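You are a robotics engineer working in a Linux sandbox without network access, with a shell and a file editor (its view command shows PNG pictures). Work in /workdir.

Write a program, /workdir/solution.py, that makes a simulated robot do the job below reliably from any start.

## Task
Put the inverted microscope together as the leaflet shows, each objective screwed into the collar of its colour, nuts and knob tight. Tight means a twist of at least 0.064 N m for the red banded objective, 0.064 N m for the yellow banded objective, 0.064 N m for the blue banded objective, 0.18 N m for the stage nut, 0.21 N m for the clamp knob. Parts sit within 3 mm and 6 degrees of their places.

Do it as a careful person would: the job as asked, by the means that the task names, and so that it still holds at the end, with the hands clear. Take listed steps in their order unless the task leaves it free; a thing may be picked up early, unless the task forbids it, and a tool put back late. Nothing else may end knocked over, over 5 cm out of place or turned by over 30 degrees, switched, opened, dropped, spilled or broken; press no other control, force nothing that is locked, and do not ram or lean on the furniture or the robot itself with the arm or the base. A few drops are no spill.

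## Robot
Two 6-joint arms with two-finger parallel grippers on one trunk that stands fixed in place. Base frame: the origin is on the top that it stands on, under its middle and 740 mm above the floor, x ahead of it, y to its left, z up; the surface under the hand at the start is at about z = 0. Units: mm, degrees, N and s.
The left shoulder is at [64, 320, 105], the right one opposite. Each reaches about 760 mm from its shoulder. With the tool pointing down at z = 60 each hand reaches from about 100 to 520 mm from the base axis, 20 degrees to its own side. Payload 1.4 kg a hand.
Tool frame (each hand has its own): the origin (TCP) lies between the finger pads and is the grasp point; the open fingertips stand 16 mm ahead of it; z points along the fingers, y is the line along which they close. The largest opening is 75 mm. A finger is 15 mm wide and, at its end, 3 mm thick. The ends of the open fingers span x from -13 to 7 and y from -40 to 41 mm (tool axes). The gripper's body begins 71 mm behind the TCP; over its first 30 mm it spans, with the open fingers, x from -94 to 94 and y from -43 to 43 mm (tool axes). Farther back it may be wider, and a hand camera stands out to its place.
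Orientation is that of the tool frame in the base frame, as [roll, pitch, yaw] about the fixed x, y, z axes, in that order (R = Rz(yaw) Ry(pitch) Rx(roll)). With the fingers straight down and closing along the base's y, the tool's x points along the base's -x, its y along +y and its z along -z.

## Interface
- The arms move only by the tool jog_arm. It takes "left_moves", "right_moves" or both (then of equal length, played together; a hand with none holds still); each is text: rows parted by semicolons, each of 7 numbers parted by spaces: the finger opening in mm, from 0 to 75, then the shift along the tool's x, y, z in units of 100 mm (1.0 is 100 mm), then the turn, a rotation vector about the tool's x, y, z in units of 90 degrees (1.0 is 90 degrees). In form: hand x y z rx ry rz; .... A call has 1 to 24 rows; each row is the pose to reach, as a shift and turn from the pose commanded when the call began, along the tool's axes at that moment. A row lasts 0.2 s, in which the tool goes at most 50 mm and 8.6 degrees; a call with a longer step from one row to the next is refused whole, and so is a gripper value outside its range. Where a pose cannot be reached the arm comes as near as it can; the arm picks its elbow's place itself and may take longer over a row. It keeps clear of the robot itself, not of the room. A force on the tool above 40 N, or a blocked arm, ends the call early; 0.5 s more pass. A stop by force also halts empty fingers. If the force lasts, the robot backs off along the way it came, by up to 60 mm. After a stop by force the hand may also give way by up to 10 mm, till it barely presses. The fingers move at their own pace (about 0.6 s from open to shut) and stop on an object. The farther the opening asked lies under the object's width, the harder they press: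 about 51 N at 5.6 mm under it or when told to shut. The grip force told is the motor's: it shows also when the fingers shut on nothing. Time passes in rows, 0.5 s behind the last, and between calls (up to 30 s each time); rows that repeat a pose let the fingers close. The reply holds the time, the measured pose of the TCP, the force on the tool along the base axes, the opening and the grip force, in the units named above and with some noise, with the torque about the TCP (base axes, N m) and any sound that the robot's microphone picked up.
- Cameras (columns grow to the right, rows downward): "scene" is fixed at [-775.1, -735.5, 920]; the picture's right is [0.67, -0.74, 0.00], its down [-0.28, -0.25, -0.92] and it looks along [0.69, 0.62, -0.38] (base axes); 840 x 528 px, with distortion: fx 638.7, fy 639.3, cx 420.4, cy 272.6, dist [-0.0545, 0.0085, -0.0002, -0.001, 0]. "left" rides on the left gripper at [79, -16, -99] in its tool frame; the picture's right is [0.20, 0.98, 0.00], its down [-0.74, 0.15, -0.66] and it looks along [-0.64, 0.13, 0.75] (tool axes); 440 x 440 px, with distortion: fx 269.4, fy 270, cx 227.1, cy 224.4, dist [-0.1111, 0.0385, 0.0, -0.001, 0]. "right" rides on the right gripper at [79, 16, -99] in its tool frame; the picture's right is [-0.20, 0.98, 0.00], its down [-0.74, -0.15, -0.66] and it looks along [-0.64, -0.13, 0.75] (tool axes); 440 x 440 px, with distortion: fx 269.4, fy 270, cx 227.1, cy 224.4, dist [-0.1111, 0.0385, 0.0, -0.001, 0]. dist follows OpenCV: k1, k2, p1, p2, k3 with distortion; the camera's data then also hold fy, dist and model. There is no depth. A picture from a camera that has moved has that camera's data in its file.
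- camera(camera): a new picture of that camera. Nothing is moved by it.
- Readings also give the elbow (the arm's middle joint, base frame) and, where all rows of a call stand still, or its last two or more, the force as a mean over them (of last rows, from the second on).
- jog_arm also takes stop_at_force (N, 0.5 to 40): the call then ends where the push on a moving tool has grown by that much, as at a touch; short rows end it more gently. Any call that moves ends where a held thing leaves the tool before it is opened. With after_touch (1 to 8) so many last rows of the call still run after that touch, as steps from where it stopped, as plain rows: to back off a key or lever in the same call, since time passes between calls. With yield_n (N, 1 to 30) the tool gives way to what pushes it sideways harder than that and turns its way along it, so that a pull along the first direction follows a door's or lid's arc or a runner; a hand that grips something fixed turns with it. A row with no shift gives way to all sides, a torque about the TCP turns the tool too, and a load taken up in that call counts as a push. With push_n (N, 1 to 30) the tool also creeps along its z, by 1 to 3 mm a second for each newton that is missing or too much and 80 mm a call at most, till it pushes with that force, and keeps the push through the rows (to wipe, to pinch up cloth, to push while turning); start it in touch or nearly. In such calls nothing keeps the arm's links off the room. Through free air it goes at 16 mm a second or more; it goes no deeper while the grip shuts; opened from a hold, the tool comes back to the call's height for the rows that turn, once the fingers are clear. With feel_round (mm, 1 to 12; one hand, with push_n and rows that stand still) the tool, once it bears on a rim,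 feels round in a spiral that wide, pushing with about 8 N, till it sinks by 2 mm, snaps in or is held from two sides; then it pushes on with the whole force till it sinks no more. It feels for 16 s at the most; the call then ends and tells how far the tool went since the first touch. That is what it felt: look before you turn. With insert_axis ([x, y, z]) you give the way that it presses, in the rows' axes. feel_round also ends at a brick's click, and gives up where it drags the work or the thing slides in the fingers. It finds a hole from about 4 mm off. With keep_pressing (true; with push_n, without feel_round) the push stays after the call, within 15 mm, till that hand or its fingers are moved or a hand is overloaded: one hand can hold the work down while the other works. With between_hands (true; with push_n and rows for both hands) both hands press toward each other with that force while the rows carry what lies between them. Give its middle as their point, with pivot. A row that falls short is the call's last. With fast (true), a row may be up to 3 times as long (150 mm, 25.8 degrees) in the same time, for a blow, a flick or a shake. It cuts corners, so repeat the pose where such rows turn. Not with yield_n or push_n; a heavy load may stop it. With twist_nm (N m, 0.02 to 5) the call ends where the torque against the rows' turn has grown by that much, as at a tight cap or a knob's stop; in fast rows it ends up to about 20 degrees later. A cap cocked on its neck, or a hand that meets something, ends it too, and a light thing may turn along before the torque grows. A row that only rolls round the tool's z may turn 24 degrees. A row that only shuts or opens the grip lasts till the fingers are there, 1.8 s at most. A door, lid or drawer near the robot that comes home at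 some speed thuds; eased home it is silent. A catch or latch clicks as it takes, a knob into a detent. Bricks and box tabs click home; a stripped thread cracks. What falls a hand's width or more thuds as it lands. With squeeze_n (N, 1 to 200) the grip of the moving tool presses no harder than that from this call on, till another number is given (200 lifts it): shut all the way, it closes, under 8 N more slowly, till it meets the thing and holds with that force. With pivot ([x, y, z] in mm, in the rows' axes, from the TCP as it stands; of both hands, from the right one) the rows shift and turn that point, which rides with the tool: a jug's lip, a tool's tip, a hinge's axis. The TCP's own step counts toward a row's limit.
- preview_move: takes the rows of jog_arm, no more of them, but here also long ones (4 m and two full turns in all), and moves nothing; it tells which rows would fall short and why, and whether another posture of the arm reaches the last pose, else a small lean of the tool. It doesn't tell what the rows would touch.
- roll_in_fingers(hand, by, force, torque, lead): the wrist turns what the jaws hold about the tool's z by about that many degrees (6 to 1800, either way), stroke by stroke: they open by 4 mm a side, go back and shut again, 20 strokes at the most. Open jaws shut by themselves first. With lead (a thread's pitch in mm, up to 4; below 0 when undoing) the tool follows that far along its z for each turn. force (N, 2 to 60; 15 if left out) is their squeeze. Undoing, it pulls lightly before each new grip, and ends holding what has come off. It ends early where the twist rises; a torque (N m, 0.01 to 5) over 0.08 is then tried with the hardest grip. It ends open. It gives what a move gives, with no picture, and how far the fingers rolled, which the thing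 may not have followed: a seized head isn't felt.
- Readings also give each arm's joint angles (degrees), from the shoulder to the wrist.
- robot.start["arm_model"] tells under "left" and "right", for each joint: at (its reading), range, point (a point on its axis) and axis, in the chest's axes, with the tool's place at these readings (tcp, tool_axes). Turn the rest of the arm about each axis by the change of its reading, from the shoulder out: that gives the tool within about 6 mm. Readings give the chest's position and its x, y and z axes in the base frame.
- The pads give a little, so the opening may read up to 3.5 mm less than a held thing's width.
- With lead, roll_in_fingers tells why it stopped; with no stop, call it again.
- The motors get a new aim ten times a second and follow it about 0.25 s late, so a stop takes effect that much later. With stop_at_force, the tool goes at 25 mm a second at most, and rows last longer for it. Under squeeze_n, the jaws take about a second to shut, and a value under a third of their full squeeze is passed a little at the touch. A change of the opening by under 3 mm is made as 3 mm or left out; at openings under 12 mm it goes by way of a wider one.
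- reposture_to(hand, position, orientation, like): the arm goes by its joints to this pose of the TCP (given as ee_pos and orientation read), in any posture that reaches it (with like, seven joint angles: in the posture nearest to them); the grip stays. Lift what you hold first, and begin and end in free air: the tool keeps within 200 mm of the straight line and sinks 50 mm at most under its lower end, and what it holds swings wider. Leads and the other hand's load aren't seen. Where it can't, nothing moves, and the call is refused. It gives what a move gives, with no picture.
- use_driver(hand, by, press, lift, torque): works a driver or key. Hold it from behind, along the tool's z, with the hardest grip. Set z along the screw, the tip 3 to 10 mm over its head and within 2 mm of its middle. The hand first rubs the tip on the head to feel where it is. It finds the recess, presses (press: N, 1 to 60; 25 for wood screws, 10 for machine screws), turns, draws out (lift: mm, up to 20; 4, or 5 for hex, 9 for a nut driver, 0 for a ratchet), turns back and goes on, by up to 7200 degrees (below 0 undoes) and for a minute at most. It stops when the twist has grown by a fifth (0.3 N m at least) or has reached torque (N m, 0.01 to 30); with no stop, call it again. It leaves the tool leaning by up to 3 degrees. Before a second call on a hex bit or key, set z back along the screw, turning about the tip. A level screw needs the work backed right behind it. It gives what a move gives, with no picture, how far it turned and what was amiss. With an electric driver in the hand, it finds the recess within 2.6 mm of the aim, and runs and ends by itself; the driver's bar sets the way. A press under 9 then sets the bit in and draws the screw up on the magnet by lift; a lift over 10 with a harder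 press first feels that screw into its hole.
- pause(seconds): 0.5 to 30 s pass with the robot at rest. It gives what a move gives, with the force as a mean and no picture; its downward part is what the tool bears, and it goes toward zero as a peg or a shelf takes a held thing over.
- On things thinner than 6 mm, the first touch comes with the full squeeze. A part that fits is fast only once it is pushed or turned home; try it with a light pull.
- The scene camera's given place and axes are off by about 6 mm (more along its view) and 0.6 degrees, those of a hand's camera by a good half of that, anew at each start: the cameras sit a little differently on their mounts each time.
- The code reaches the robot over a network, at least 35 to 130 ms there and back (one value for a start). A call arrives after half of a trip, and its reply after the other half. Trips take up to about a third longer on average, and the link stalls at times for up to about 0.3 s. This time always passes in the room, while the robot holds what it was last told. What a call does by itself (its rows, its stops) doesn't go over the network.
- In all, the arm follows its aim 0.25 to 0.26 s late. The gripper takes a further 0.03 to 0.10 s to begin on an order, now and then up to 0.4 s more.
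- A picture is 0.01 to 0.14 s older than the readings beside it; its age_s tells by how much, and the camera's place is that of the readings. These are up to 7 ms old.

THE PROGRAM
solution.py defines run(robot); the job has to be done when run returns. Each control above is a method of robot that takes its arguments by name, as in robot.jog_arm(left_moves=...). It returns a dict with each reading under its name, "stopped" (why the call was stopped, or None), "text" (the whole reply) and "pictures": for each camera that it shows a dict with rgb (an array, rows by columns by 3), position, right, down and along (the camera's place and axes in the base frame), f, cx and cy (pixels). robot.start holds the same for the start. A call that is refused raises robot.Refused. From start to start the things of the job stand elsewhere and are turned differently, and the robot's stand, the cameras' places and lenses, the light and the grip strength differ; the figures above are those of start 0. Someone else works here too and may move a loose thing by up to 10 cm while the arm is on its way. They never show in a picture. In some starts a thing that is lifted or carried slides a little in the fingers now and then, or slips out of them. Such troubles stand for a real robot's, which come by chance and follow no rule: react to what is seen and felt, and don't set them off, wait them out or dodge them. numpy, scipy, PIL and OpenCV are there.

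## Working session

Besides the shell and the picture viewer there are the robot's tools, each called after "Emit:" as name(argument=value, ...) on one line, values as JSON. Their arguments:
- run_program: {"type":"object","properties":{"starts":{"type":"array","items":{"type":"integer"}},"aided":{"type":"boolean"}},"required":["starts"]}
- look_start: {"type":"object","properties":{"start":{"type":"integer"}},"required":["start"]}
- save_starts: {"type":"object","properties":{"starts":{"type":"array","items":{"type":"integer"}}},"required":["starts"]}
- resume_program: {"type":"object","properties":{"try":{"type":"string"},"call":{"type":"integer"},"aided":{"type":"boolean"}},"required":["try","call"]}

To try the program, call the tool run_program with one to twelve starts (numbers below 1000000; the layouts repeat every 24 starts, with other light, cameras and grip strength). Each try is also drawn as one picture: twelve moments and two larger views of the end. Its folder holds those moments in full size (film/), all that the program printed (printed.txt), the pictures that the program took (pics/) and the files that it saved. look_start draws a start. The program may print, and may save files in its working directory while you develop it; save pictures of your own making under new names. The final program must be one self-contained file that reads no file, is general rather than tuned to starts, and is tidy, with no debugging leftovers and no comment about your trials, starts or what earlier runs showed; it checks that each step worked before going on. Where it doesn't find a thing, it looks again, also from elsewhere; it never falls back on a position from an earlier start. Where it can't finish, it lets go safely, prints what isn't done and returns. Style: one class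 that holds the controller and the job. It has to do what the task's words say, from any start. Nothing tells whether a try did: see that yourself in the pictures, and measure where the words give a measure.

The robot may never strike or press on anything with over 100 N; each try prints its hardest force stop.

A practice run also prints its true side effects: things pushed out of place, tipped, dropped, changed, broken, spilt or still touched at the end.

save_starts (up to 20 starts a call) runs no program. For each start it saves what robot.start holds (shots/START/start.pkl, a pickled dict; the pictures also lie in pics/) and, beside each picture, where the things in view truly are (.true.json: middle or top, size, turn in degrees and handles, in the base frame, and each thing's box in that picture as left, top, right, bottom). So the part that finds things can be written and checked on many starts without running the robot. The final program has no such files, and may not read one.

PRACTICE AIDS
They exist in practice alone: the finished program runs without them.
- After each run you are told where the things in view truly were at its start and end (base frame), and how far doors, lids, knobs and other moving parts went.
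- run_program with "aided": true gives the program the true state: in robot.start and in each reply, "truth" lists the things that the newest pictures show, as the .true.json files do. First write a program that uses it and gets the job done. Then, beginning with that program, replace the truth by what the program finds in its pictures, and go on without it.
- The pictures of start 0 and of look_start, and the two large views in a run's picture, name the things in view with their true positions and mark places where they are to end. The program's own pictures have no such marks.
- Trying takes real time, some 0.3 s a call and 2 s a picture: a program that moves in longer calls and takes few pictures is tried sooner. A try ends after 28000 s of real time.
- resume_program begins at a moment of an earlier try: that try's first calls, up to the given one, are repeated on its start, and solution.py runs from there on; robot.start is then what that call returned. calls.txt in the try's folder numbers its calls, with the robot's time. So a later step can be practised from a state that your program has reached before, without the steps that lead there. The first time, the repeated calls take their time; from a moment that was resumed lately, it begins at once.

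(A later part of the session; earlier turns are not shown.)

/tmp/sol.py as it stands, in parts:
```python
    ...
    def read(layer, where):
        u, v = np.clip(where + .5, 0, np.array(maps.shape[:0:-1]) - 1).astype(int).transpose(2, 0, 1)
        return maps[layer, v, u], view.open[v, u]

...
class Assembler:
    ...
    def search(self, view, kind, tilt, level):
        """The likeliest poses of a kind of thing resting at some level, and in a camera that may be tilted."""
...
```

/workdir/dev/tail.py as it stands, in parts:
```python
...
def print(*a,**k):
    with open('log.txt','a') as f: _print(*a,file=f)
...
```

View /workdir/v/a.png

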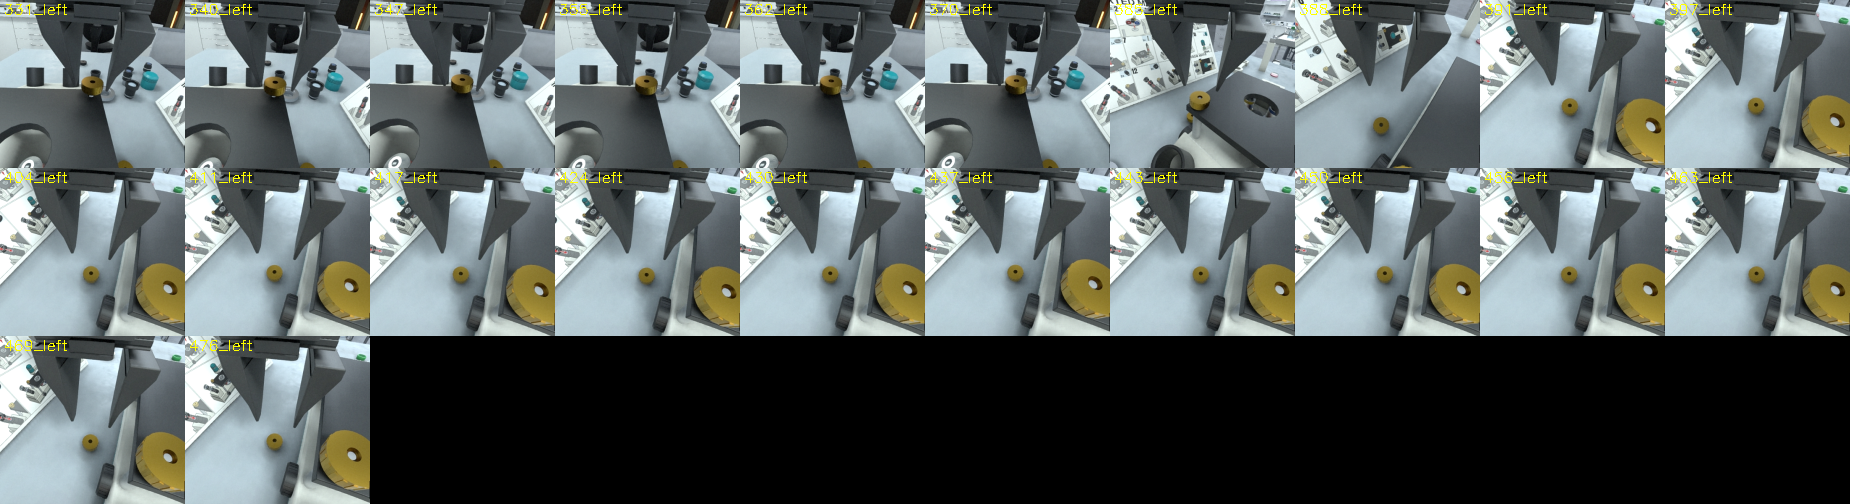

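```bash
cd /workdir; sed -n '/^class /,$p' src/b_see.py | head -c 29900
```

```text
class Assembler:
    """Controls both arms, keeps track of all things, and does the job."""

    def __init__(self, robot):
        self.robot = robot
        self.state, self.cov = np.zeros(0), np.zeros((0, 0))
        self.things = [Record(part=kind, kind=kind, frame=None, carrier=None, trust=0, proven=False, last=None, fell=False,
                              lenience=0, poor_width=None, tight=False, slots=self.new_slots(ON_TABLE))
                       for kind, count in STOCK.items() for _ in range(count)]
        self.arms = [self.new_arm(name) for name in ('left', 'right')]
        self.note(robot.start)
        self.fitted, self.ghosts = {}, []
        self.random = np.random.default_rng(0)
        cells = grid(np.arange(0, 760, 25), np.arange(-950, 951, 25), [15])
        self.cells = cells[self.in_work_area(cells)]
        self.unseen, self.searching = np.ones(len(self.cells)), False

    # ------------------------------------------------------------ the filter

    def new_slots(self, spread):
        start = len(self.state)
        self.state, self.cov = np.pad(self.state, (0, len(spread))), np.pad(self.cov, (0, len(spread)))
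        slots = np.arange(start, len(self.state))
        self.cov[slots, slots] = np.square(spread)
        return slots

    def new_arm(self, name):
        start = self.robot.start
        foot = np.add(start['arm_model'][name]['point'][0], start['chest position'])
        read = self.read_pose(start, name)
        slots = self.new_slots(np.r_[FOOT_SPREAD[name], ARM_SPREAD[6:]])
        return Record(name=name, base=pose((*foot[:2], 0)), slots=slots, aim=read, last_look=read,
                      mount=inverse(read) @ self.camera_pose(start['pictures'][name]), opening=75., opened=75.,
                      table=None, held=None, entry=None, way_out=None, blocked=np.zeros((0, 6)), parked=False)

    @staticmethod
    def read_pose(reply, name):
        turn = Rotation.from_euler('xyz', reply[name + '_orientation'], degrees=True)
        return pose(reply[name + '_ee_pos'], turn.as_rotvec(degrees=True))

    @staticmethod
    def camera_pose(picture):
        turn = Rotation.from_matrix(np.transpose([picture[key] for key in ('right', 'down', 'along')]))
        return pose(picture['position'], turn.as_rotvec(degrees=True))

    def note(self, reply):
        for arm in self.arms:
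            arm.read, arm.gap = self.read_pose(reply, arm.name), reply[arm.name + '_finger_gap']
            arm.force, arm.torque = (np.array(reply[arm.name + key]) for key in ('_contact_force', '_wrist_torque'))

    def tool(self, arm, state=None):
        """Where a hand truly is."""
        state = self.state if state is None else state
        return chain(arm.base, solve(arm.base, arm.read)[0], state[..., arm.slots])[-1]

    def camera(self, arm, state=None):
        state = self.state if state is None else state
        return self.tool(arm, state) @ arm.mount @ twist(state[..., arm.slots[MOUNT]])

    def place_of(self, thing, state=None):
        """Where a thing truly is. It rests on the table, in a hand or on the stand."""
        if thing.frame is None:
            raise RuntimeError(f'the {thing.kind} is not where it was')
        state = self.state if state is None else state
        own = thing.frame @ twist(state[thing.slots])
        if thing.carrier is None:
            return own
        return (self.tool if self.is_arm(thing.carrier) else self.place_of)(thing.carrier, state) @ own

    def centre_of(self, thing, state=None):
        return carry(self.place_of(thing, state), [MODELS[thing.kind].centre])[0]

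    def is_arm(self, carrier):
        return any(carrier is arm for arm in self.arms)

    def put(self, thing, frame, spread, carrier=None, axes=None):
        """Start a thing's estimate afresh at a pose in its carrier. The spread is along its own axes or along `axes`."""
        thing.frame, thing.carrier = frame, carrier
        self.state[thing.slots] = self.cov[thing.slots] = self.cov[:, thing.slots] = 0
        root = np.linalg.solve(screws(frame), screws(frame if axes is None else axes)) * spread
        self.cov[np.ix_(thing.slots, thing.slots)] = root @ root.T

    def ancestry(self, thing):
        """A thing and all that carries it."""
        if thing is None or self.is_arm(thing):
            return []
        return [thing] + self.ancestry(thing.carrier)

    def motions(self, state):
        """For each hand, camera and thing: the world motion that each entry of the state gives it."""
        found = {}
        for arm in self.arms:
            nudged = np.tile(state, (len(arm.slots), 1))
            nudged[np.arange(len(arm.slots)), arm.slots] += .01
            for key, locate in ((id(arm), self.tool), (arm.name, self.camera)):
                here, found[key] = locate(arm, state), np.zeros((6, len(state)))
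                found[key][:, arm.slots] = screws(here) @ untwist(inverse(here) @ locate(arm, nudged)).T / .01
        for thing in sorted(self.known(), key=lambda thing: len(self.ancestry(thing))):
            found[id(thing)] = found.get(id(thing.carrier), np.zeros((6, len(state)))).copy()
            found[id(thing)][:, thing.slots] = screws(self.place_of(thing, state))
        return found

    def known(self, part=None):
        return [thing for thing in self.things
                if part in (None, thing.part) and all(link.frame is not None for link in self.ancestry(thing))]

    # ------------------------------------------------------------ seeing

    def picture(self, arm):
        """Take a picture, and let the drift forget as much as the hand has moved since the last one."""
        shot = self.robot.camera(camera=arm.name)['pictures'][arm.name]
        arm.read = self.camera_pose(shot) @ inverse(arm.mount)
        moved, arm.last_look = untwist(inverse(arm.last_look) @ arm.read), arm.read
        keep, slots = np.exp(-.6 - norm(moved[:3]) / 100 - norm(moved[3:]) / 30), arm.slots[PLAY.start:]
        self.state[slots] *= keep
        self.cov[slots] *= keep
        self.cov[:, slots] *= keep
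        self.cov[slots, slots] += (1 - keep ** 2) * ARM_SPREAD[PLAY.start:] ** 2
        image = cv2.GaussianBlur(np.asarray(shot['rgb'], np.float32), (0, 0), .6)
        noise = np.median(norm(image[:200, 2:] - image[:200, :-2]))
        view = Record(arm=arm, image=image, grain=max(.6 * noise, .008 * np.median(image[:200])), maps={}, merit={},
                      lens=np.array([[shot['f'], 0, shot['cx']], [0, shot['fy'], shot['cy']], [0, 0, 1]]),
                      distortion=np.array(shot['dist'], float))
        rows, columns = image.shape[:2]
        pixels = grid(np.arange(2, rows, 4), np.arange(2, columns, 4))[:, ::-1]
        rays, camera = rays_of(view, pixels), self.camera(arm)
        owner = cast(self.scene(arm, self.state), rays)[2]
        hand = ((owner >= 0) & (owner < 3)).reshape(-1, len(range(2, columns, 4))).astype(np.uint8)
        view.open = cv2.dilate(cv2.resize(hand, (columns, rows), interpolation=cv2.INTER_NEAREST), np.ones((7, 7))) == 0
        bare = pixels[(owner < 0) & self.in_work_area(self.on_level(camera, rays, 0)) & view.open[pixels[:, 1], pixels[:, 0]]]
        if len(bare) > 1500 or arm.table is None:
            arm.table = np.median(hues(image)[bare[:, 1], bare[:, 0]], 0)
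        view.table = arm.table
        return view

    @staticmethod
    def on_level(camera, rays, height):
        """Where rays from a camera meet a level plane."""
        rays = rays @ camera[:3, :3].T
        return camera[:3, 3] + rays * ((height - camera[2, 3]) / np.minimum(rays[:, 2], -1e-3))[:, None]

    def in_work_area(self, points):
        reach = np.array([norm(points[..., :2] - arm.base[:2, 3]) for arm in self.arms])
        return (reach.min(0) < 700) & (reach.min(0) > 90) & (norm(points[..., :2]) > 70) & (points[..., 0] > -20)

    def scene(self, arm, state):
        """Models and poses in a hand's camera: its fingers, its palm, then all known things."""
        seen_from = inverse(self.camera(arm, state))
        tool = seen_from @ self.tool(arm, state)
        hand = [(finger, tool @ shift(Y, side * arm.gap / 2)) for finger, side in zip(FINGERS, (1, -1))] + [(PALM, tool)]
        return hand + [(MODELS[thing.kind], seen_from @ self.place_of(thing, state)) for thing in self.known()]

    def index_of(self, thing):
        return 3 + [other is thing for other in self.known()].index(True)

    def match(self, view, things, reaches=(3, 2.5, 2, 2), fingers=False, guess=None):
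        """Fit the state to a picture's edges, without yet believing it.

        `guess` maps points in the camera to where a coarse search has found them.
        """
        arm, state = view.arm, self.state.copy()
        owners = [arm] * 3 + self.known()
        subjects = [i for i, owner in enumerate(owners) if any(owner is thing for thing in things) or i < 2 * fingers]
        motions, cov = self.motions(state), self.cov
        for stage, reach in enumerate([None] * (guess is not None) + list(reaches)):
            scene, camera = self.scene(arm, state), self.camera(arm, state)
            if stage % 2 == 0 or stage == 1 and guess is not None:
                edges = subjects and trace(view, scene, subjects)
                if not (edges and len(edges.curve)):
                    return Record(state=self.state, cov=self.cov, quality={}, extent={}, surprise=0, agreed=0, expected=0)
                room = elbow_room(edges)
            frames = np.array([frame for _, frame in scene])
            point = carry(frames[edges.owner], edges.local[:, None])[:, 0]
            pixel = project(view, point)
            if reach is None:
                offset = ((project(view, carry(guess, point)) - pixel) * edges.normal).sum(1)
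                clear, weight = 0 * offset, .2
            else:
                offset, clear = measure(view, edges, pixel, reach, room if reach <= 3 else None)
                weight = clear * (room.min(1) > 2.2) / (1 + (offset / (.25 * reach)) ** 2) / (.17 * reach) ** 2
            weight = weight * np.minimum(1, 5 / np.bincount(edges.curve)[edges.curve])
            slope = np.stack([((project(view, point + .01 * axis) - pixel) * edges.normal).sum(1) / .01
                              for axis in (X, Y, Z)], -1) @ camera[:3, :3].T
            rows = np.c_[slope, np.cross(carry(camera, point), slope)]
            information, pull = np.zeros_like(self.cov), np.zeros_like(state)
            for index in np.unique(edges.owner):
                mine, motion = edges.owner == index, motions[id(owners[index])] - motions[arm.name]
                weighted = rows[mine].T * weight[mine]
                information += motion.T @ (weighted @ rows[mine]) @ motion
                pull += motion.T @ (weighted @ (offset[mine] + rows[mine] @ (motion @ (state - self.state))))
            gain = np.linalg.inv(np.eye(len(state)) + information @ self.cov)
            cov = self.cov @ gain
            state, surprise = self.state + cov @ pull, (gain @ pull) @ cov @ pull
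        plain = edges.sides[:, 0] == edges.sides[:, 1]
        count = np.where(plain, .3, 1) * np.where(room.min(1) > 2.2, 1, .2)
        agreed = np.bincount(edges.owner, count * (clear > .2) * (abs(offset) < .9), len(owners))
        extent = np.bincount(edges.owner, count, len(owners))
        return Record(state=state, cov=(cov + cov.T) / 2, surprise=surprise, agreed=agreed.sum(), expected=extent.sum(),
                      quality={id(owners[i]): agreed[i] / (extent[i] + 1) for i in subjects},
                      extent={id(owners[i]): extent[i] for i in subjects})

    def believe(self, fit):
        self.state, self.cov = fit.state, fit.cov

    def search(self, view, kind, tilt, level):
        """The likeliest poses of a kind of thing resting at some level, and in a camera that may be tilted."""
        body, camera, period = MODELS[kind], self.camera(view.arm) @ spin(X, tilt), PERIOD.get(kind, 0)
        slack, anchor = slack_for(body), body.centre * (kind != 'leaflet')
        rows, columns = view.open.shape
        pixels = grid(np.arange(0, columns, slack), np.arange(0, rows, slack))
        points = self.on_level(camera, rays_of(view, pixels), anchor[2] + level)
        distance = norm(points - camera[:3, 3])
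        pixel_size = body.radius * view.lens[0, 0] / distance
        keep = self.in_work_area(points) & (distance < 650) & (pixel_size < 330)
        keep &= self.distance_to(self.known(), points) > 0
        if level:
            keep &= self.distance_to(self.known('stand') + self.known('stage plate'), points - (anchor[2] + 2) * Z) < 0
        for stand in self.known('stand'):
            keep &= norm(points - self.place_of(stand)[:3, 3]) < 630
        materials = np.r_[body.cones[:, 10], body.quads[:, 12]]
        key = CREAM if CREAM in materials else int(materials.max() if kind.count('objective') == 0 else materials[3])
        if key != STEEL:
            present = (likeness(view, slack)[key] < .6) | ~view.open
            keep &= cv2.distanceTransform(present.astype(np.uint8), cv2.DIST_L2, 3)[pixels[:, 1], pixels[:, 0]] < .5 * pixel_size
        cells, found = (pixels // (22 * slack)) @ [1, 100], []
        for cell in np.unique(cells[keep]):
            spots = points[keep & (cells == cell)]
            size = pixel_size[keep & (cells == cell)].mean()
            turns = np.arange(0, 30, np.clip(130 * slack / size, 5, 15)) if period else np.zeros(1)
            away = (spots.mean(0) - camera[:3, 3]) @ [1, 1j, 0]
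            for yaw in np.angle(away, True) + [-45, -15, 15] if kind == 'leaflet' else np.arange(0, period or 1, 30):
                frames = pose(spots[:, None], (yaw + turns)[:, None] * Z).reshape(-1, 4, 4) @ pose(-anchor)
                middle = pose(spots.mean(0), (yaw + turns.mean()) * Z) @ pose(-anchor)
                edges = trace(view, [(body, inverse(camera) @ middle)], [0], max(3, size / 7), slack + 1, False)
                rating = rate(view, thinned(edges, 70), inverse(camera) @ frames, slack)
                found.append((rating.max(), frames[rating.argmax()]))
        best = []
        for rating, frame in sorted(found, key=lambda item: -item[0]):
            if rating < .2 or len(best) > slack:
                break
            change = [untwist(inverse(other) @ frame) for other in best]
            if all(norm(c[:3]) > min(.4 * body.radius, 40) or period and abs(c[5]) > 20 for c in change):
                best.append(frame)
        return [(frame, inverse(camera) @ frame) for frame in best]

    def distance_to(self, things, points):
        """Signed distance from points to the nearest solid of some things, up to 130 mm."""
        flat = points.reshape(-1, 3)
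        nearest = np.full(len(flat), 130.)
        for thing in things:
            body = MODELS[thing.kind]
            local = carry(inverse(self.place_of(thing)), flat)
            near = np.flatnonzero(((local - body.centre) ** 2).sum(1) < (body.radius + 130) ** 2)
            for solid in body.solids if len(near) else ():
                beyond = abs(carry(solid[:12].reshape(3, 4), local[near]))
                if not solid[13]:
                    beyond = np.c_[norm(beyond[:, :2]), np.full(len(near), -1e3), beyond[:, 2]]
                beyond -= solid[12:]
                nearest[near] = np.minimum(nearest[near], norm(np.maximum(beyond, 0)) + np.minimum(beyond.max(1), 0))
        return nearest.reshape(points.shape[:-1])

    def calibrate_mount(self, view):
        """Find how the camera sits on the hand from where it sees the fingers."""
        view = Record(**{**vars(view), 'open': view.open | True})
        edges = trace(view, self.scene(view.arm, self.state)[:3], (0, 1), aside=3)
        edges.local = edges.point
        moves = pose(grid(*[np.arange(-9, 9.1, 1.5)] * 3))
        fits = [self.match(view, [], (4, 3, 2, 2), True, moves[i]) for i in np.argsort(-rate(view, edges, moves, 2))[:4]]
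        self.believe(max(fits, key=lambda fit: fit.agreed))

    def appraise(self, view, thing, state):
        """How well a thing's edges and colours agree with a picture."""
        scene = self.scene(view.arm, state)
        index = self.index_of(thing)
        edges = trace(view, scene, [index], 3)
        return rate(view, edges, scene[index][1][None], 1)[0] if len(edges.curve) else 0

    def hunt(self, view, edges, about, cov, count, slack):
        """The move about some axes that best lays traced edges on the picture, by random trials that narrow down."""
        edges.local, root, draws = edges.point, np.linalg.cholesky(cov), np.zeros((1, 6))
        for stage in range(4):
            draws = self.random.choice(draws, count) + self.random.normal(size=(count, 6)) @ root.T * .6 ** stage
            rating = rate(view, edges, about @ twist(draws) @ inverse(about), max(slack - stage, 2))
            draws = draws[np.argsort(-rating)[:15]]
        return about @ twist(draws[0]) @ inverse(about)

    def home_in(self, view, thing, frame, seen):
        """Refine a thing's rough pose in the camera, allowing for the camera's errors."""
        body, camera, slack = MODELS[thing.kind], self.camera(view.arm), slack_for(MODELS[thing.kind])
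        self.put(thing, frame, ON_TABLE)
        centre = carry(seen, [body.centre])[0]
        about = pose(centre, unit(np.cross(Z, centre)) * np.degrees(np.arccos(unit(centre)[2])))
        motions, aside = self.motions(self.state), 1.2 * slack * norm(centre) / view.lens[0, 0]
        slope = np.linalg.solve(screws(camera @ about), motions[id(thing)] - motions[view.arm.name])
        information = np.linalg.inv(slope @ self.cov @ slope.T) + np.diag(np.array([aside, aside, 99, 5, 5, 5]) ** -2.)
        edges = thinned(trace(view, [(body, seen)], [0], 4, 3, False), 130)
        return self.hunt(view, edges, about, np.linalg.inv(information), 40 * slack ** 2, slack) @ seen

    def try_out(self, view, thing, frame, seen):
        """Fit a thing on the table from a rough pose and its pose in the camera, and tell how convincing it looks."""
        self.put(thing, frame, PROPPED if thing.kind.startswith('lamp pillar on') else ON_TABLE)
        guess = seen @ inverse(frame) @ self.camera(view.arm)
        fit = self.match(view, [thing], (4, 3, 2, 2) if thing.kind in GRIPS else WIDE, guess=guess)
        return np.sqrt(self.appraise(view, thing, fit.state) * fit.quality.get(id(thing), 0)), fit

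    def scan(self, view, kinds, tilt=0):
        """Look in a picture for those things of some kinds whose place is not known.

        Things that fell are sought in any posture, and on the stand too.
        """
        def missing(kind):
            return next((thing for thing in self.things if thing.frame is None and thing.part == POSTURES[kind].part
                         and (thing.fell or thing.part == kind)), None)

        finds = []
        for kind in filter(missing, kinds):
            thing = missing(kind)
            thing.kind = kind
            for level in LEVELS if thing.fell and kind in GRIPS else [0]:
                for frame, seen in self.search(view, kind, tilt, level):
                    seen = self.home_in(view, thing, frame, seen)
                    merit, fit = self.try_out(view, thing, frame, seen)
                    finds.append(Record(merit=merit - .03 * (kind != thing.part) - .05 * (level > 0), kind=kind, frame=frame,
                                        seen=seen, centre=self.centre_of(thing, fit.state)))
                    thing.frame = None
        for find in sorted(finds, key=lambda find: -find.merit):
            thing, room = missing(find.kind), self.distance_to(self.known(), find.centre)
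            astray = thing and thing.last is not None and norm((find.centre - thing.last)[:2]) > 250
            if thing and room > 5 and find.merit > (.76 if find.kind == 'leaflet' else .63 if astray else .55):
                thing.kind, thing.trust, thing.proven, view.merit[id(thing)] = find.kind, 0, False, find.merit
                self.believe(self.try_out(view, thing, find.frame, find.seen)[1])
                self.log('FOUND', find.kind, find.merit, untwist(self.place_of(thing))[[0, 1, 2, 5]], [f'{f.kind} {f.merit:.2f}' for f in finds if thing.fell and f.merit > .45])

    def loosen(self, thing, spread, axes):
        """Allow for a thing having moved along some axes, which are given in its carrier."""
        root = np.linalg.solve(screws(thing.frame), screws(axes)) * spread
        self.cov[np.ix_(thing.slots, thing.slots)] += root @ root.T

    def track(self, view, thing, axes, spread, loosen=True):
        """Follow a thing that may have moved along some axes, which are given in its carrier; far if it fits badly."""
        def quality(fit):
            return fit.quality.get(id(thing), 1)

        def merit(fit):
            return quality(fit) * self.appraise(view, thing, fit.state)

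        def likeliest(count, scale):
            draws = self.random.normal(size=(count, 6)) * np.linspace(0, scale, count)[:, None]
            moves = about @ twist(draws * spread) @ inverse(about)
            rating = rate(view, edges, moves, 2) / (1 + norm(draws) / 25 / max(scale - 1, 1))
            return moves[rating.argmax()], rating.max() / max(rating[0], 1e-3)

        scene, index = self.scene(view.arm, self.state), self.index_of(thing)
        edges = thinned(trace(view, scene, [index], 4, 3), 120)
        edges.local, about = edges.point, scene[index][1] @ inverse(thing.frame) @ axes
        levers = norm(np.cross(carry(inverse(about), edges.point)[:, None], np.eye(3))).max(0, initial=30)
        spread = spread * np.r_[1, 1, 1, 30 / levers]
        self.loosen(thing, .07 * spread, axes)
        if len(edges.curve) < 9:
            return
        move, gain = likeliest(4000, 1.5)
        if gain > 1.12:
            self.log('slip', thing.kind, untwist(inverse(about) @ move @ about), gain)
            self.loosen(thing, loosen * .7 * spread, axes)
            self.believe(self.match(view, [thing], guess=move))
        near, cov = self.match(view, [thing]), self.cov.copy()
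        if quality(near) < .6:
            self.loosen(thing, 2 * spread, axes)
            far = max((self.match(view, [thing], WIDE, guess=likeliest(1500, 5)[0]) for _ in range(6)), key=merit)
            self.log('far', thing.kind, quality(near), quality(far), merit(near), merit(far), (far.state - self.state)[thing.slots])
            self.believe(far if merit(far) > max(1.5 * merit(near), .2) else Record(state=self.state, cov=cov))

    def look(self, arm, released=None, spread=None):
        """Take a picture and update everything in it. Things that are plainly not where they were are sought anew.

        A picture that doesn't fit tells nothing while the camera's own place is uncertain.
        """
        view = self.picture(arm)
        if arm.held and arm.held.kind == 'lamp pillar':
            self.check_slide(view, arm.held)
        if arm.held:
            self.track(view, arm.held, PAD, (3, .3, 4, .7, 5, .5), arm.held.trust > 0)
        things = [thing for thing in self.known() if thing.kind != 'leaflet']
        if released:
            self.believe(self.fit_scene(view, [thing for thing in things if thing is not released]))
            self.track(view, released, released.frame, spread)
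        first = fit = self.match(view, [released]) if released else self.fit_scene(view, things)
        agreement = sum(fit.extent[id(thing)] * (fit.quality[id(thing)] - .5) for thing in things
                        if thing.proven and id(thing) in fit.extent)
        if agreement < 0 and np.trace(self.camera_cov(arm)[:3, :3]) > 12 ** 2:
            self.log('look', view, arm.name, 'not registered')
            return view
        doubted = [id(thing) for thing in things if fit.quality.get(id(thing), 0) < .35 and fit.extent.get(id(thing))]
        if doubted:
            fit = self.fit_scene(view, [thing for thing in things if id(thing) not in doubted and not released])
        self.believe(fit)
        view.merit = {id(thing): np.sqrt(self.appraise(view, thing, self.state) * first.quality[id(thing)])
                      for thing in things if first.extent.get(id(thing), 0) > (120 if thing.kind == 'stand' else 12)}
        self.log('look', view, arm.name, f'{fit.agreed:.0f}/{fit.expected:.0f} s{fit.surprise:.0f}', [(t.kind, view.merit[id(t)]) for t in things if id(t) in view.merit])
        for thing in things:
            if thing.carrier is None and view.merit.get(id(thing), 1) < .82:
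                if thing.kind == 'lamp pillar' and first.extent[id(thing)] > 55:
                    self.reconsider(view, thing, thing.kind, 90)
                elif thing.fell and thing.kind in LOOK_ALIKE:
                    self.reconsider(view, thing, LOOK_ALIKE[thing.kind])
            merit = view.merit.get(id(thing), .5)
            thing.trust = max(min(thing.trust + int(merit > .6) - int(merit < .42 - thing.lenience) - int(merit < .2), 2), -1)
            thing.proven |= thing.trust > 1
            if thing.trust < 0 and thing.carrier is None:
                self.forget(thing)
        if any(thing.frame is None for thing in self.things):
            for tilt in (0, 3, -3):
                self.scan(view, ['stand'], tilt)
            self.scan(view, ['leaflet'] * len(self.known('stand')))
            if self.known('stand') and (self.known('leaflet') or self.searching):
                self.scan(view, list(GRIPS))
                self.unseen *= 1 - .85 * self.sight(arm, self.camera(arm), self.cells, True)
        return view

    def reconsider(self, view, thing, kind, turn=0):
        """Fit a thing afresh, as it is and in a like posture or heading, and take that one if it fits clearly better."""
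        def trial(posture, rough):
            thing.kind = posture
            return self.try_out(view, thing, rough, self.home_in(view, thing, rough, inverse(self.camera(view.arm)) @ rough))

        kept = Record(state=self.state.copy(), cov=self.cov.copy(), frame=thing.frame, kind=thing.kind)
        here = self.place_of(thing)
        (plain, _), (other, fit) = trial(thing.kind, here), trial(kind, here @ spin(Z, turn))
        if other > max(plain, view.merit[id(thing)], .53) + .07:
            self.log('turned', kept.kind, kind, plain, other)
            view.merit[id(thing)] = other
        else:
            thing.kind, thing.frame, fit = kept.kind, kept.frame, kept
        self.believe(fit)

    def check_slide(self, view, thing):
        """Fit the held pillar at every height in the fingers, and shift it there if one fits clearly better."""
        frame, cov, trials = thing.frame, self.cov.copy(), []
        gripped_at = (inverse(frame @ twist(self.state[thing.slots])) @ PAD)[2, 3]
        self.loosen(thing, (2, .3, 2, .5, 2, .4), PAD)
        for lift in (0, *gripped_at - np.arange(100, 152, 3)):
            thing.frame = frame @ shift(Z, lift)
            fit = self.match(view, [thing], WIDE)
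            merit = fit.quality.get(id(thing), 0) * self.appraise(view, thing, fit.state)
            trials.append(Record(merit=merit + .08 * (abs(lift) < 5), lift=lift, frame=thing.frame, fit=fit))
        best = max(trials, key=lambda trial: trial.merit)
        self.log('slide', best.lift, best.merit, max(t.merit for t in trials if abs(t.lift - best.lift) > 7))
        if abs(best.lift) < 5 or best.merit < .3:
            thing.frame, self.cov = frame, cov
        else:
            thing.frame = best.frame
            self.believe(best.fit)

    def forget(self, thing):
        """A thing is not where it was: the table round that place, and where it surely was last, has to be searched again.

        The tall pillar leaves a ghost, which the arms go round until it is found.
        A fallen part may lie in clutter, so each time it is given up it is judged more leniently.
        """
        self.log('forget', thing.kind)
        places = [thing.last] * (thing.last is not None)
        if thing.frame is not None:
            places.append(self.centre_of(thing))
            thing.last = places[-1] if thing.proven else thing.last
            if thing.kind == 'lamp pillar' and thing.carrier is None:
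                self.put(thing, self.place_of(thing), ON_TABLE)
                self.ghosts = [Record(**vars(thing))]
        for place in places:
            self.unseen = np.maximum(self.unseen, .02 + np.exp(-(norm((self.cells - place)[:, :2]) / 110) ** 2))
        thing.frame = thing.carrier = None
        thing.lenience = min(thing.lenience + .05 * thing.fell, .15)

    def camera_cov(self, arm):
        """Covariance of a camera's pose, in its own axes."""
        slope = np.linalg.solve(screws(self.camera(arm)), self.motions(self.state)[arm.name])
        return slope @ self.cov @ slope.T

    def fit_scene(self, view, things):
        """Match a picture with a short and a long reach; if the camera's pose is uncertain, search for that too."""
        def score(fit):
            return fit.agreed - fit.surprise / 2

        arm, resting = view.arm, [thing for thing in things if not self.is_arm(thing.carrier)]
        fit, cov = max(self.match(view, things), self.match(view, things, WIDE), key=score), self.camera_cov(arm)
        spread = np.sqrt(np.diag(cov))
        doubt = norm(spread[3:5]) + norm(spread[:2]) / 5
        if resting and (doubt > .6 or fit.agreed < .5 * fit.expected):
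            edges = thinned(trace(view, self.scene(arm, self.state), [self.index_of(thing) for thing in resting], 7, 4), 200)
            if not len(edges.curve):
                return fit
            edges.local, limit = edges.point, np.clip(2.5 * doubt, 2.4, 10.2)
            span, rolls = np.arange(-limit, limit + .1, .6), int(spread[5] * 1.5)
            turns = grid(span, span, np.arange(-rolls, rolls + 1) * 1.5)
            rating, guesses = rate(view, edges, pose(turn=turns
```

```bash
cd /workdir; python3 - <<'E'
import glob,re
rows=[]
for f in sorted(glob.glob('runs/0[45]*/printed.txt')):
    L=open(f).read().splitlines(); cur=None; pitch=None
    for l in L:
        m=re.search(r'plan (clamp knob|stage nut).*pitch (\S+)',l)
        if m: pitch=m.group(2)
        m=re.search(r'CK.* (clamp knob|stage nut \d) brought',l)
        if m: cur=m.group(1); seen=[]; last=''; n=0
        if cur:
            if 'lined' in l: n+=1; seen=[]
            if 'pressed' in l: last=l
            if re.search(r'(^| )seen',l): seen.append(re.findall(r'\[([^\]]*)\]',l)[0].replace(',',' ').split()[2])
            if 'inspected' in l or 'TROUBLE' in l:
                rows.append((cur[:9],f.split('/')[1],pitch,n,seen,(re.findall(r'\[([^\]]*)\]',last) or ['','']) [1], l[-60:] if 'TROUBLE' in l else (re.findall(r'\[([^\]]*)\]',l) or ['x x x'])[0].replace(',',' ').split()[2])); cur=None
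for r in sorted(rows):
    if r[0].startswith('clamp'): print(*r[1:])
print(sorted(float(r[4][-1]) for r in rows if r[0].startswith('stage') and r[4]))
E
ls dev | head -100; cat dev/off.py | head -60
```

```text
[]
F
L
S
arcs.py
base.py
build.sh
cal0.pkl
data0.py
e1.py
e2.py
e3.py
e4.py
e5.py
e6.py
e7.py
ed.py
final.py
fing.pkl
fing.py
fitd.py
fix1.py
fix10.py
fix11.py
fix12.py
fix2.py
fix3.py
fix4.py
fix5.py
fix6.py
fix7.py
fix8.py
fix9.py
geo.py
go.py
go3.py
go4.py
go5.py
go6.py
go7.py
go8.py
greens.py
ins.py
kin.py
kin2.py
kin3.py
lasts.py
lay.py
mc.pkl
mc.py
mc2.py
mc3.pkl
mc3.py
mc3b.pkl
mc4.py
mc5.py
mcr.pkl
mont.py
off.py
others.py
ov.py
p1.py
p2.py
p3.py
p4.py
p5.py
parts0.pkl
parts0.py
parts1.pkl
parts1.py
pick.py
res.py
resume.txt
s1.py
s2.py
sfm.pkl
sfm.py
sfm2.py
sfm3.pkl
sfm3.py
sheet.py
solution_045.py
solution_048.py
solution_056.py
solution_057.py
stand0.py
stand1.pkl
stand1.py
stand2.pkl
stand2.py
t1.py
t10.py
t11.py
t12.py
t13.py
t14.py
t15.py
t16.py
t17.py
t18.py
t19.py
import sys,pickle,time,os
import numpy as np
np.set_printoptions(precision=2,suppress=True,linewidth=180)
for f in sorted(os.listdir('/workdir/src')):
    if f[0] in 'abcd' and f.endswith('.py'): SRC=globals().get('SRC','')+open('/workdir/src/'+f).read()
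open('/tmp/sol.py','w').write(SRC); sys.path.insert(0,'/tmp')
from sol import *
import sol
def overlay(A,view,scale=2,gain=1.3,extra=(),state=None,box=(0,0,440,400),text=''):
    im=cv2.resize((np.clip(view.image/255*gain,0,1)**.8*255).astype('uint8'),None,fx=scale,fy=scale,interpolation=cv2.INTER_CUBIC)
    st=A.state if state is None else state
    sc=A.scene(view.arm,st)+[(MODELS[k],inverse(A.camera(view.arm,st))@T) for k,T in extra]
    e=trace(view,sc,range(len(sc)),3)
    for u,o in zip((e.pixel+.5)*scale-.5,e.owner): cv2.circle(im,(int(u[0]*16),int(u[1]*16)),12,(255,0,255) if o<len(sc)-len(extra) else (255,255,0),-1,cv2.LINE_AA,4)
    im=np.ascontiguousarray(im[int(box[1]*scale):int(box[3]*scale),int(box[0]*scale):int(box[2]*scale)][::-1,::-1]); cv2.putText(im,text,(3,14),0,.5,(255,255,0)); return im
def save(name,ims,cols=2):
    h=max(i.shape[0] for i in ims); w=max(i.shape[1] for i in ims); M=np.zeros((h*((len(ims)+cols-1)//cols),w*cols,3),'uint8')
    for k,i in enumerate(ims): M[h*(k//cols):h*(k//cols)+i.shape[0],w*(k%cols):w*(k%cols)+i.shape[1]]=i
    cv2.imwrite(name,M[:,:,::-1])
class Fake:
    def __init__(s,start): s.start=start; s.next=start
    def camera(s,camera): return s.next
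import json,glob,copy
def rundir(r): return sorted(glob.glob(f'/workdir/runs/{r}*'))[-1]
import functools
@functools.cache
def replies(r): return pickle.load(open(rundir(r)+'/replies.pkl','rb'))
def picfile(r,n):
    cams=[x[0] for x in replies(r) if x[1]=='camera']; fs=sorted(glob.glob(f'{rundir(r)}/pics/*.png'),key=lambda f:int(f.split('/')[-1].split('_')[0]))
    return fs[len(fs)-len(cams)+cams.index(n)]
def shot(r,n):
    f=picfile(r,n); d=json.load(open(f[:-4]+'.json')); d['rgb']=cv2.imread(f)[:,:,::-1]; return {'pictures':{f.split('_')[-1][:-4]:d}}
def restore(path):
    n,d=pickle.load(open(path,'rb')); A=Assembler.__new__(Assembler); vars(A).update(d); A.robot=Fake(None)
    for t in A.things: vars(t).setdefault('part',t.kind); vars(t).setdefault('fell',False); vars(t).setdefault('last',None); vars(t).setdefault('lenience',0); vars(t).setdefault('poor_width',None); vars(t).setdefault('proven',t.trust>1)
    vars(A).setdefault('ghosts',[])
    for a in A.arms: vars(a).setdefault('entry',shift(Z,60)@A.tool(a))
    return A
def _log(A,*w):
    if VERB[0]: print(*[round(float(x),2) if isinstance(x,(float,np.floating)) else ' '.join(f'{k.split()[-1]}{100*m:.0f}' for k,m in x) if isinstance(x,list) and x and isinstance(x[0],tuple) else x for x in w if not isinstance(x,Record)])
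VERB=[1]; Assembler.log=_log
def feed(A,r,n):
    """make the next picture be call n of run r"""
    R={x[0]:x for x in replies(r)}; k=max([k for k in R if k<n and 'left_finger_gap' in R[k][3]],default=None)
    if k: A.note(R[k][3])
    A.robot.next=shot(r,n); return A.arms[R[n][2]['camera']=='right']
def merits(A,view): return ' '.join(f"{t.kind}:{100*view.merit[id(t)]:.0f}" for t in A.known() if id(t) in view.merit)
class Done(Exception): pass
class Replay:
    """gives the recorded replies, whatever is asked; raises Done after call `end`"""
    Refused=KeyError
    def __init__(s,r,n,end): s.r,s.n,s.end=r,n,end; s.R={x[0]:x for x in replies(r)}; s.last=[x[3] for x in replies(r) if x[0]<=n and x[1]!='camera'][-1]
    def jog_arm(s,**k):
        if s.R[s.n+1][1]!='camera': s.n+=1; s.last=s.R[s.n][3]
        return s.last
    pause=jog_arm
    def camera(s,camera):
        while s.R[s.n+1][1]!='camera': s.jog_arm(); s.A.note(s.last)
        s.n+=1
        if s.n>s.end: raise Done
```

```bash
cd /workdir; ls runs | cut -c1-3 | uniq -c | tail -22 | tr '\n' ' '; ls runs/050_start*/ | head -40 | tr '\n' ' '; cat dev/build.sh; cat dev/ins.py; ls src; cat src/e* | head -70
```

```text
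      1 036       1 037       1 038       1 039      12 040       1 042       1 043      12 044      12 045       3 046       1 047       1 048       1 049      12 050      12 051       1 052       1 053       1 054       1 055      12 056      12 057      12 058 runs/050_start44/: calls.txt ck film.png log.txt looks.pkl ov printed.txt replies.pkl solution.py  runs/050_start45/: calls.txt ck film.png log.txt looks.pkl ov printed.txt replies.pkl solution.py  runs/050_start46/: calls.txt ck film.png log.txt looks.pkl ov printed.txt replies.pkl solution.py  runs/050_start47/: calls.txt ck film.png log.txt looks.pkl ov #!/bin/sh
cd /workdir; cat src/[a-d]_*.py dev/tail.py > solution.py; python3 -c "import ast;ast.parse(open('solution.py').read())"
import sys,re,glob,collections
T=collections.defaultdict(list)
for d in sorted(glob.glob(f'/workdir/runs/{sys.argv[1]}*')):
    cur=None
    for l in open(d+'/log.txt'):
        m=re.search(r'CK (.*) brought',l)
        v=lambda:[[float(x) for x in g.split()] for g in re.findall(r'\[([-\d. e+]+)\]',l.split(']',1)[1])]
        if m: cur=[d.split('start')[1]+':']; T[re.sub(r' \d','',m[1])].append(cur)
        elif cur is None: pass
        elif ' pecked ' in l: cur.append(f'k{v()[1][2]:.0f}')
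        elif ' seen ' in l and '  seen' not in l: cur.append(f'P{v()[0][2]:.0f}')
        elif ' eased ' in l: cur.append(f'E{v()[0][2]:.0f}')
        elif ' inspected ' in l: cur.append(f'={v()[0][2]:.1f}/{l.split()[-1][1:]}' if v() else '=?')
        elif ' plan ' in l: cur=None
for k,c in T.items():
    if len(sys.argv)<3 or re.search(sys.argv[2],k): print(k,'|',' '.join(''.join(x[:14])+('..' if len(x)>14 else '') for x in c))
a_head.py
b_see.py
c_move.py
d_job.pycat: 'src/e*': No such file or directory
```

```bash
cd /workdir; python3 - <<'E'
import glob,re
rows=[]
for f in sorted(glob.glob('runs/0[45]*/log.txt')):
    L=open(f).read().splitlines(); cur=None; pitch=None
    for l in L:
        v=lambda:[[float(x) for x in g.split()] for g in re.findall(r'\[([-\d. e+]+)\]',l.split(']',1)[1])]
        m=re.search(r'plan (clamp knob|stage nut).*pitch (\S+)',l)
        if m: pitch=m.group(2)
        m=re.search(r'CK (clamp knob|stage nut \d) brought',l)
        if m: cur=m.group(1); seen=[]; last=''; n=0; mer=[]
        if cur:
            if ' lined ' in l: n+=1; seen=[]
            if ' pressed ' in l: last=v()[1][2]
            if ' look ' in l: mer=re.findall(r'knob(\d+)',l)
            if ' seen ' in l: seen.append(v()[0][2]); xy=v()[0][:2]
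            if ' inspected ' in l or 'TROUBLE' in l:
                rows.append((cur[:9],f.split('/')[1],pitch,n,seen,last,mer, l[-60:] if 'TROUBLE' in l else v() and v()[0][2],xy)); cur=None
for r in sorted(rows,key=lambda r:r[:2]):
    if r[0].startswith('clamp'): print(*r[1:])
print(sorted((round(r[4][-1],1),len(r[4])) for r in rows if r[0].startswith('stage') and r[4]))
E
cat dev/tail.py | head -80
```

```text
040_start24 35 1 [5.7] -0.5 ['84'] 5.67 [0.05, -0.37]
040_start25 40 1 [5.67] 0.8 ['80'] 5.53 [-0.14, -0.25]
040_start26 35 1 [5.76] 0.8 ['82'] 5.62 [-0.5, -0.57]
040_start27 40 2 [5.84] 4.5 ['80'] 5.71 [-1.22, -1.13]
040_start30 45 1 [5.56] 4.1 ['65'] 5.59 [-0.21, 0.06]
040_start32 40 1 [5.82] 5.2 ['81'] 5.52 [0.03, -1.17]
040_start34 40 1 [5.84] 2.7 ['83'] 5.7 [-0.28, -0.79]
040_start38 40 1 [5.68] 3.6 ['75'] 5.73 [0.06, -0.1]
044_start29 35 1 [5.62] 4.3 ['78'] 5.36 [0.03, -0.65]
044_start35 40 1 [5.8] 4.3 ['78'] 5.6 [-0.25, -1.0]
044_start37 35 1 [5.68] 0.6 ['71'] 5.67 [-0.31, -0.44]
044_start39 40 1 [5.48] 2.1 ['68'] 5.59 [0.18, -0.51]
044_start40 35 2 [6.12] 5.0 ['78'] 5.73 [-0.41, -1.3]
044_start41 40 1 [5.97] 3.6 ['69'] 5.78 [-0.79, -1.12]
044_start49 40 8 [6.47] 4.3 ['85'] 5.81 [-0.69, -2.11]
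044_start50 35 1 [5.59] 3.2 ['83'] 5.76 [-0.02, -0.25]
044_start52 35 1 [5.54] 2.9 ['82'] 5.62 [0.24, -0.34]
044_start57 45 1 [5.3] 1.8 ['57'] 5.43 [0.84, 1.05]
044_start60 35 1 [5.7] 4.6 ['83'] 5.55 [0.01, -0.36]
046_start22 40 1 [5.75] -2.7 ['81'] 5.85 [-0.06, -0.41]
046_start51 40 1 [5.81] 1.7 ['78'] 5.51 [-0.19, -0.27]
050_start44 40 1 [6.12] 5.9 ['77'] 5.61 [-0.69, -1.23]
050_start45 35 1 [5.49] 3.6 ['84'] 5.35 [0.11, 0.26]
050_start46 35 1 [5.83] 3.5 ['87'] 5.75 [-0.06, -0.74]
050_start47 40 1 [6.02] 6.5 ['83'] 6.09 [-0.02, -0.74]
050_start59 40 1 [5.61] 1.9 ['78'] 5.52 [-0.25, -0.3]
050_start61 35 1 [5.87] 1.7 ['82'] 5.87 [-0.04, -0.68]
050_start70 40 1 [5.82] 4.5 ['73'] 5.87 [-0.1, -0.99]
050_start74 35 1 [5.79] 6.8 ['78'] 5.63 [-0.32, -0.47]
050_start75 40 1 [5.58] 2.2 ['81'] 5.67 [0.23, 0.05]
050_start76 45 2 [5.69] 5.5 ['67'] 5.7 [-0.05, -0.39]
050_start77 35 1 [5.61] 3.9 ['78'] 5.52 [0.01, -0.47]
050_start78 40 1 [5.76] 4.0 ['70'] 5.48 [-0.41, -0.78]
051_start62 40 1 [5.63] 4.5 ['80'] 5.61 [0.09, -0.2]
051_start64 40 1 [5.7] 4.3 ['80'] 5.68 [0.16, -0.68]
051_start65 40 1 [5.69] 4.1 ['69'] 5.58 [-0.35, -0.53]
051_start66 35 1 [6.11] 6.4 ['83'] 5.75 [-0.73, -1.26]
051_start72 35 1 [5.61] 4.0 ['83'] 5.5 [-0.06, -0.27]
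051_start73 40 1 [5.86] 3.8 ['84'] 5.55 [-0.38, -1.06]
051_start79 40 1 [5.46] 1.2 ['67'] 5.64 [0.19, 0.1]
051_start80 40 1 [5.37] 2.3 ['79'] 5.68 [-0.19, 0.38]
051_start81 45 3 [6.16] 5.7 ['73'] 5.87 [-0.74, -1.31]
051_start82 40 1 [5.98] 5.3 ['82'] 5.67 [-0.49, -0.97]
051_start84 40 2 [6.07] 3.6 ['80'] 5.72 [-0.48, -1.02]
[(5.0, 1), (5.0, 1), (5.0, 1), (5.1, 1), (5.1, 1), (5.2, 1), (5.2, 1), (5.2, 1), (5.2, 2), (5.3, 1), (5.3, 1), (5.3, 1), (5.4, 1), (5.4, 1), (5.4, 1), (5.4, 1), (5.5, 1), (5.5, 1), (5.5, 1), (5.5, 1), (5.5, 1), (5.5, 1), (5.5, 1), (5.5, 1), (5.5, 1), (5.5, 1), (5.5, 1), (5.5, 1), (5.5, 1), (5.5, 1), (5.6, 1), (5.6, 1), (5.6, 1), (5.6, 1), (5.6, 1), (5.6, 1), (5.6, 1), (5.6, 1), (5.6, 1), (5.6, 1), (5.6, 1), (5.7, 1), (5.7, 1), (5.7, 1), (5.7, 1), (5.7, 1), (5.7, 1), (5.7, 1), (5.7, 1), (5.7, 1), (5.8, 1), (5.8, 1), (5.8, 1), (5.8, 1), (5.8, 1), (5.8, 1), (5.8, 1), (5.8, 1), (5.8, 1), (5.8, 1), (5.9, 1), (5.9, 1), (5.9, 1), (5.9, 1), (5.9, 1), (5.9, 1), (5.9, 1), (5.9, 1), (5.9, 1), (5.9, 1), (5.9, 1), (5.9, 1), (5.9, 1), (5.9, 2), (6.0, 1), (6.0, 1), (6.0, 1), (6.0, 1), (6.0, 1), (6.0, 1), (6.0, 1), (6.0, 1), (6.0, 1), (6.0, 1), (6.0, 1), (6.0, 1), (6.0, 1), (6.1, 1), (6.1, 1), (6.2, 1), (6.2, 1), (6.3, 1), (6.3, 1), (6.3, 1), (6.4, 1), (6.5, 1), (6.5, 1), (7.9, 1)]


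# ================= development only =================
import os, pickle, time, traceback
np.set_printoptions(precision=2, suppress=True, linewidth=200)
_print=print
def print(*a,**k):
    with open('log.txt','a') as f: _print(*a,file=f)
class Proxy:
    def __init__(s, robot, n=0):
        s.r=robot; s.start=robot.start; s.Refused=robot.Refused; s.n=n; s.t=robot.start.get('t',0); s.replies=[]
    def __getattr__(s, name):
        def call(**kw):
            o=getattr(s.r,name)(**kw); s.n+=1; s.t=o.get('t',s.t); s.last=o
            s.replies.append((s.n,name,kw,{k:v for k,v in o.items() if k!='pictures'}))
            ex=[x for x in o['text'].split('\n') if x.strip() and not x.startswith(('stops so far','left_','right_','t:','chest','left joints','right joints'))]
            if name!='camera' and (ex or o['stopped']): print(f'   [{s.n}] TEXT',[x[:110] for x in ex] or o['stopped'])
            return o
        return call
def overlay_(A,view,scale=2):
    im=cv2.resize((np.clip(view.image/np.percentile(view.image[:250],95)*.85,0,1)**.8*255).astype('uint8'),None,fx=scale,fy=scale,interpolation=cv2.INTER_CUBIC)
    sc=A.scene(view.arm,A.state); e=trace(view,sc,range(len(sc)),4)
    for u in (e.pixel+.5)*scale-.5: cv2.circle(im,(int(u[0]*16),int(u[1]*16)),12,(255,0,255),-1,cv2.LINE_AA,4)
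    return np.ascontiguousarray(im[:400*scale][::-1,::-1,::-1])
def dump_(A,path):
    d={k:v for k,v in vars(A).items() if k!='robot'}
    for arm in A.arms:
        if hasattr(arm,'view'): arm.view.maps={}
    pickle.dump((A.robot.n,d),open(path,'wb'))
LOOKS=[]; SHORT={k:(p.part.split()[0] if 'objective' in k else p.part.split()[-1])+('' if k==p.part else '~' if 'its' in k else '^') for k,p in POSTURES.items()}
def log_(A,*w):
    n=A.robot.n
    if w[0]=='look':
        os.makedirs('ov',exist_ok=True); cv2.imwrite(f'ov/{n:04d}.jpg',overlay_(A,w[1]),[1,88]); v=w[1]; w=w[:1]+w[2:]
        LOOKS.append(dict(n=n,arm=v.arm.name,gap=v.arm.gap,cam=A.camera(v.arm),tool=A.tool(v.arm),read=v.arm.read,things=[(t.kind,A.place_of(t),'hand' if A.is_arm(t.carrier) else t.carrier and t.carrier.kind,v.merit.get(id(t))) for t in A.known()]))
    if w[:2]==('CK','TROUBLE') and isinstance(w[2],ValueError): print(traceback.format_exc()[-700:])
    if w[0]=='CK':
        os.makedirs('ck',exist_ok=True); dump_(A,f'ck/{n}.pkl')
    w=[' '.join(f'{SHORT[k]}{round(100*m)}' for k,m in x) if isinstance(x,list) and x and isinstance(x[0],tuple) else x for x in w]
    print(f'[{n} {A.robot.t:.0f}s]',*[round(float(x),2) if isinstance(x,(float,np.floating)) else str(x).replace('\n','') for x in w])
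Assembler.log=log_
def run(robot):
    t=time.time(); res=None
    if robot.start.get('t',0)>0 or 'arm_model' not in robot.start:
        L=[l.split() for l in open('/workdir/dev/resume.txt') if l.strip()]; C=[pickle.load(open(l[0],'rb')) for l in L]
        k=np.argmin([sum(norm(a.read[:3,3]-robot.start[a.name+'_ee_pos']) for a in c[1]['arms']) for c in C]); res=L[k]
        n,d=C[k]; A=Assembler.__new__(Assembler); vars(A).update(d); A.robot=Proxy(robot,n); print('resumed',res)
        for th in A.things: vars(th).setdefault('part',th.kind); vars(th).setdefault('fell',False); vars(th).setdefault('last',None); vars(th).setdefault('lenience',0); vars(th).setdefault('poor_width',None); vars(A).setdefault('ghosts',[]); vars(th).setdefault('proven',th.trust>1)
        for a in A.arms: vars(a).setdefault('least_gap',getattr(a,'width',0)-6); vars(a).setdefault('entry',shift(Z,60)@A.tool(a))
    if not res: A=Assembler(Proxy(robot))
    try:
        if res and len(res)>1: exec(open(res[1]).read(),{**globals(),'A':A})
        elif os.path.exists('/workdir/dev/script.py'): exec(open('/workdir/dev/script.py').read(),{**globals(),'A':A})
        else: A.assemble()
    except Exception: print(traceback.format_exc()[-900:]); _print(traceback.format_exc()[-120:])
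    pickle.dump(A.robot.replies,open('replies.pkl','wb')); dump_(A,'end.pkl'); pickle.dump(LOOKS,open('looks.pkl','wb'))
    for th in A.known(): print('END',th.kind,untwist(A.place_of(th)),th.carrier.kind if th.carrier is not None and not A.is_arm(th.carrier) else '')
    _print('real time',round(time.time()-t),'cpu',round(time.process_time()))
```

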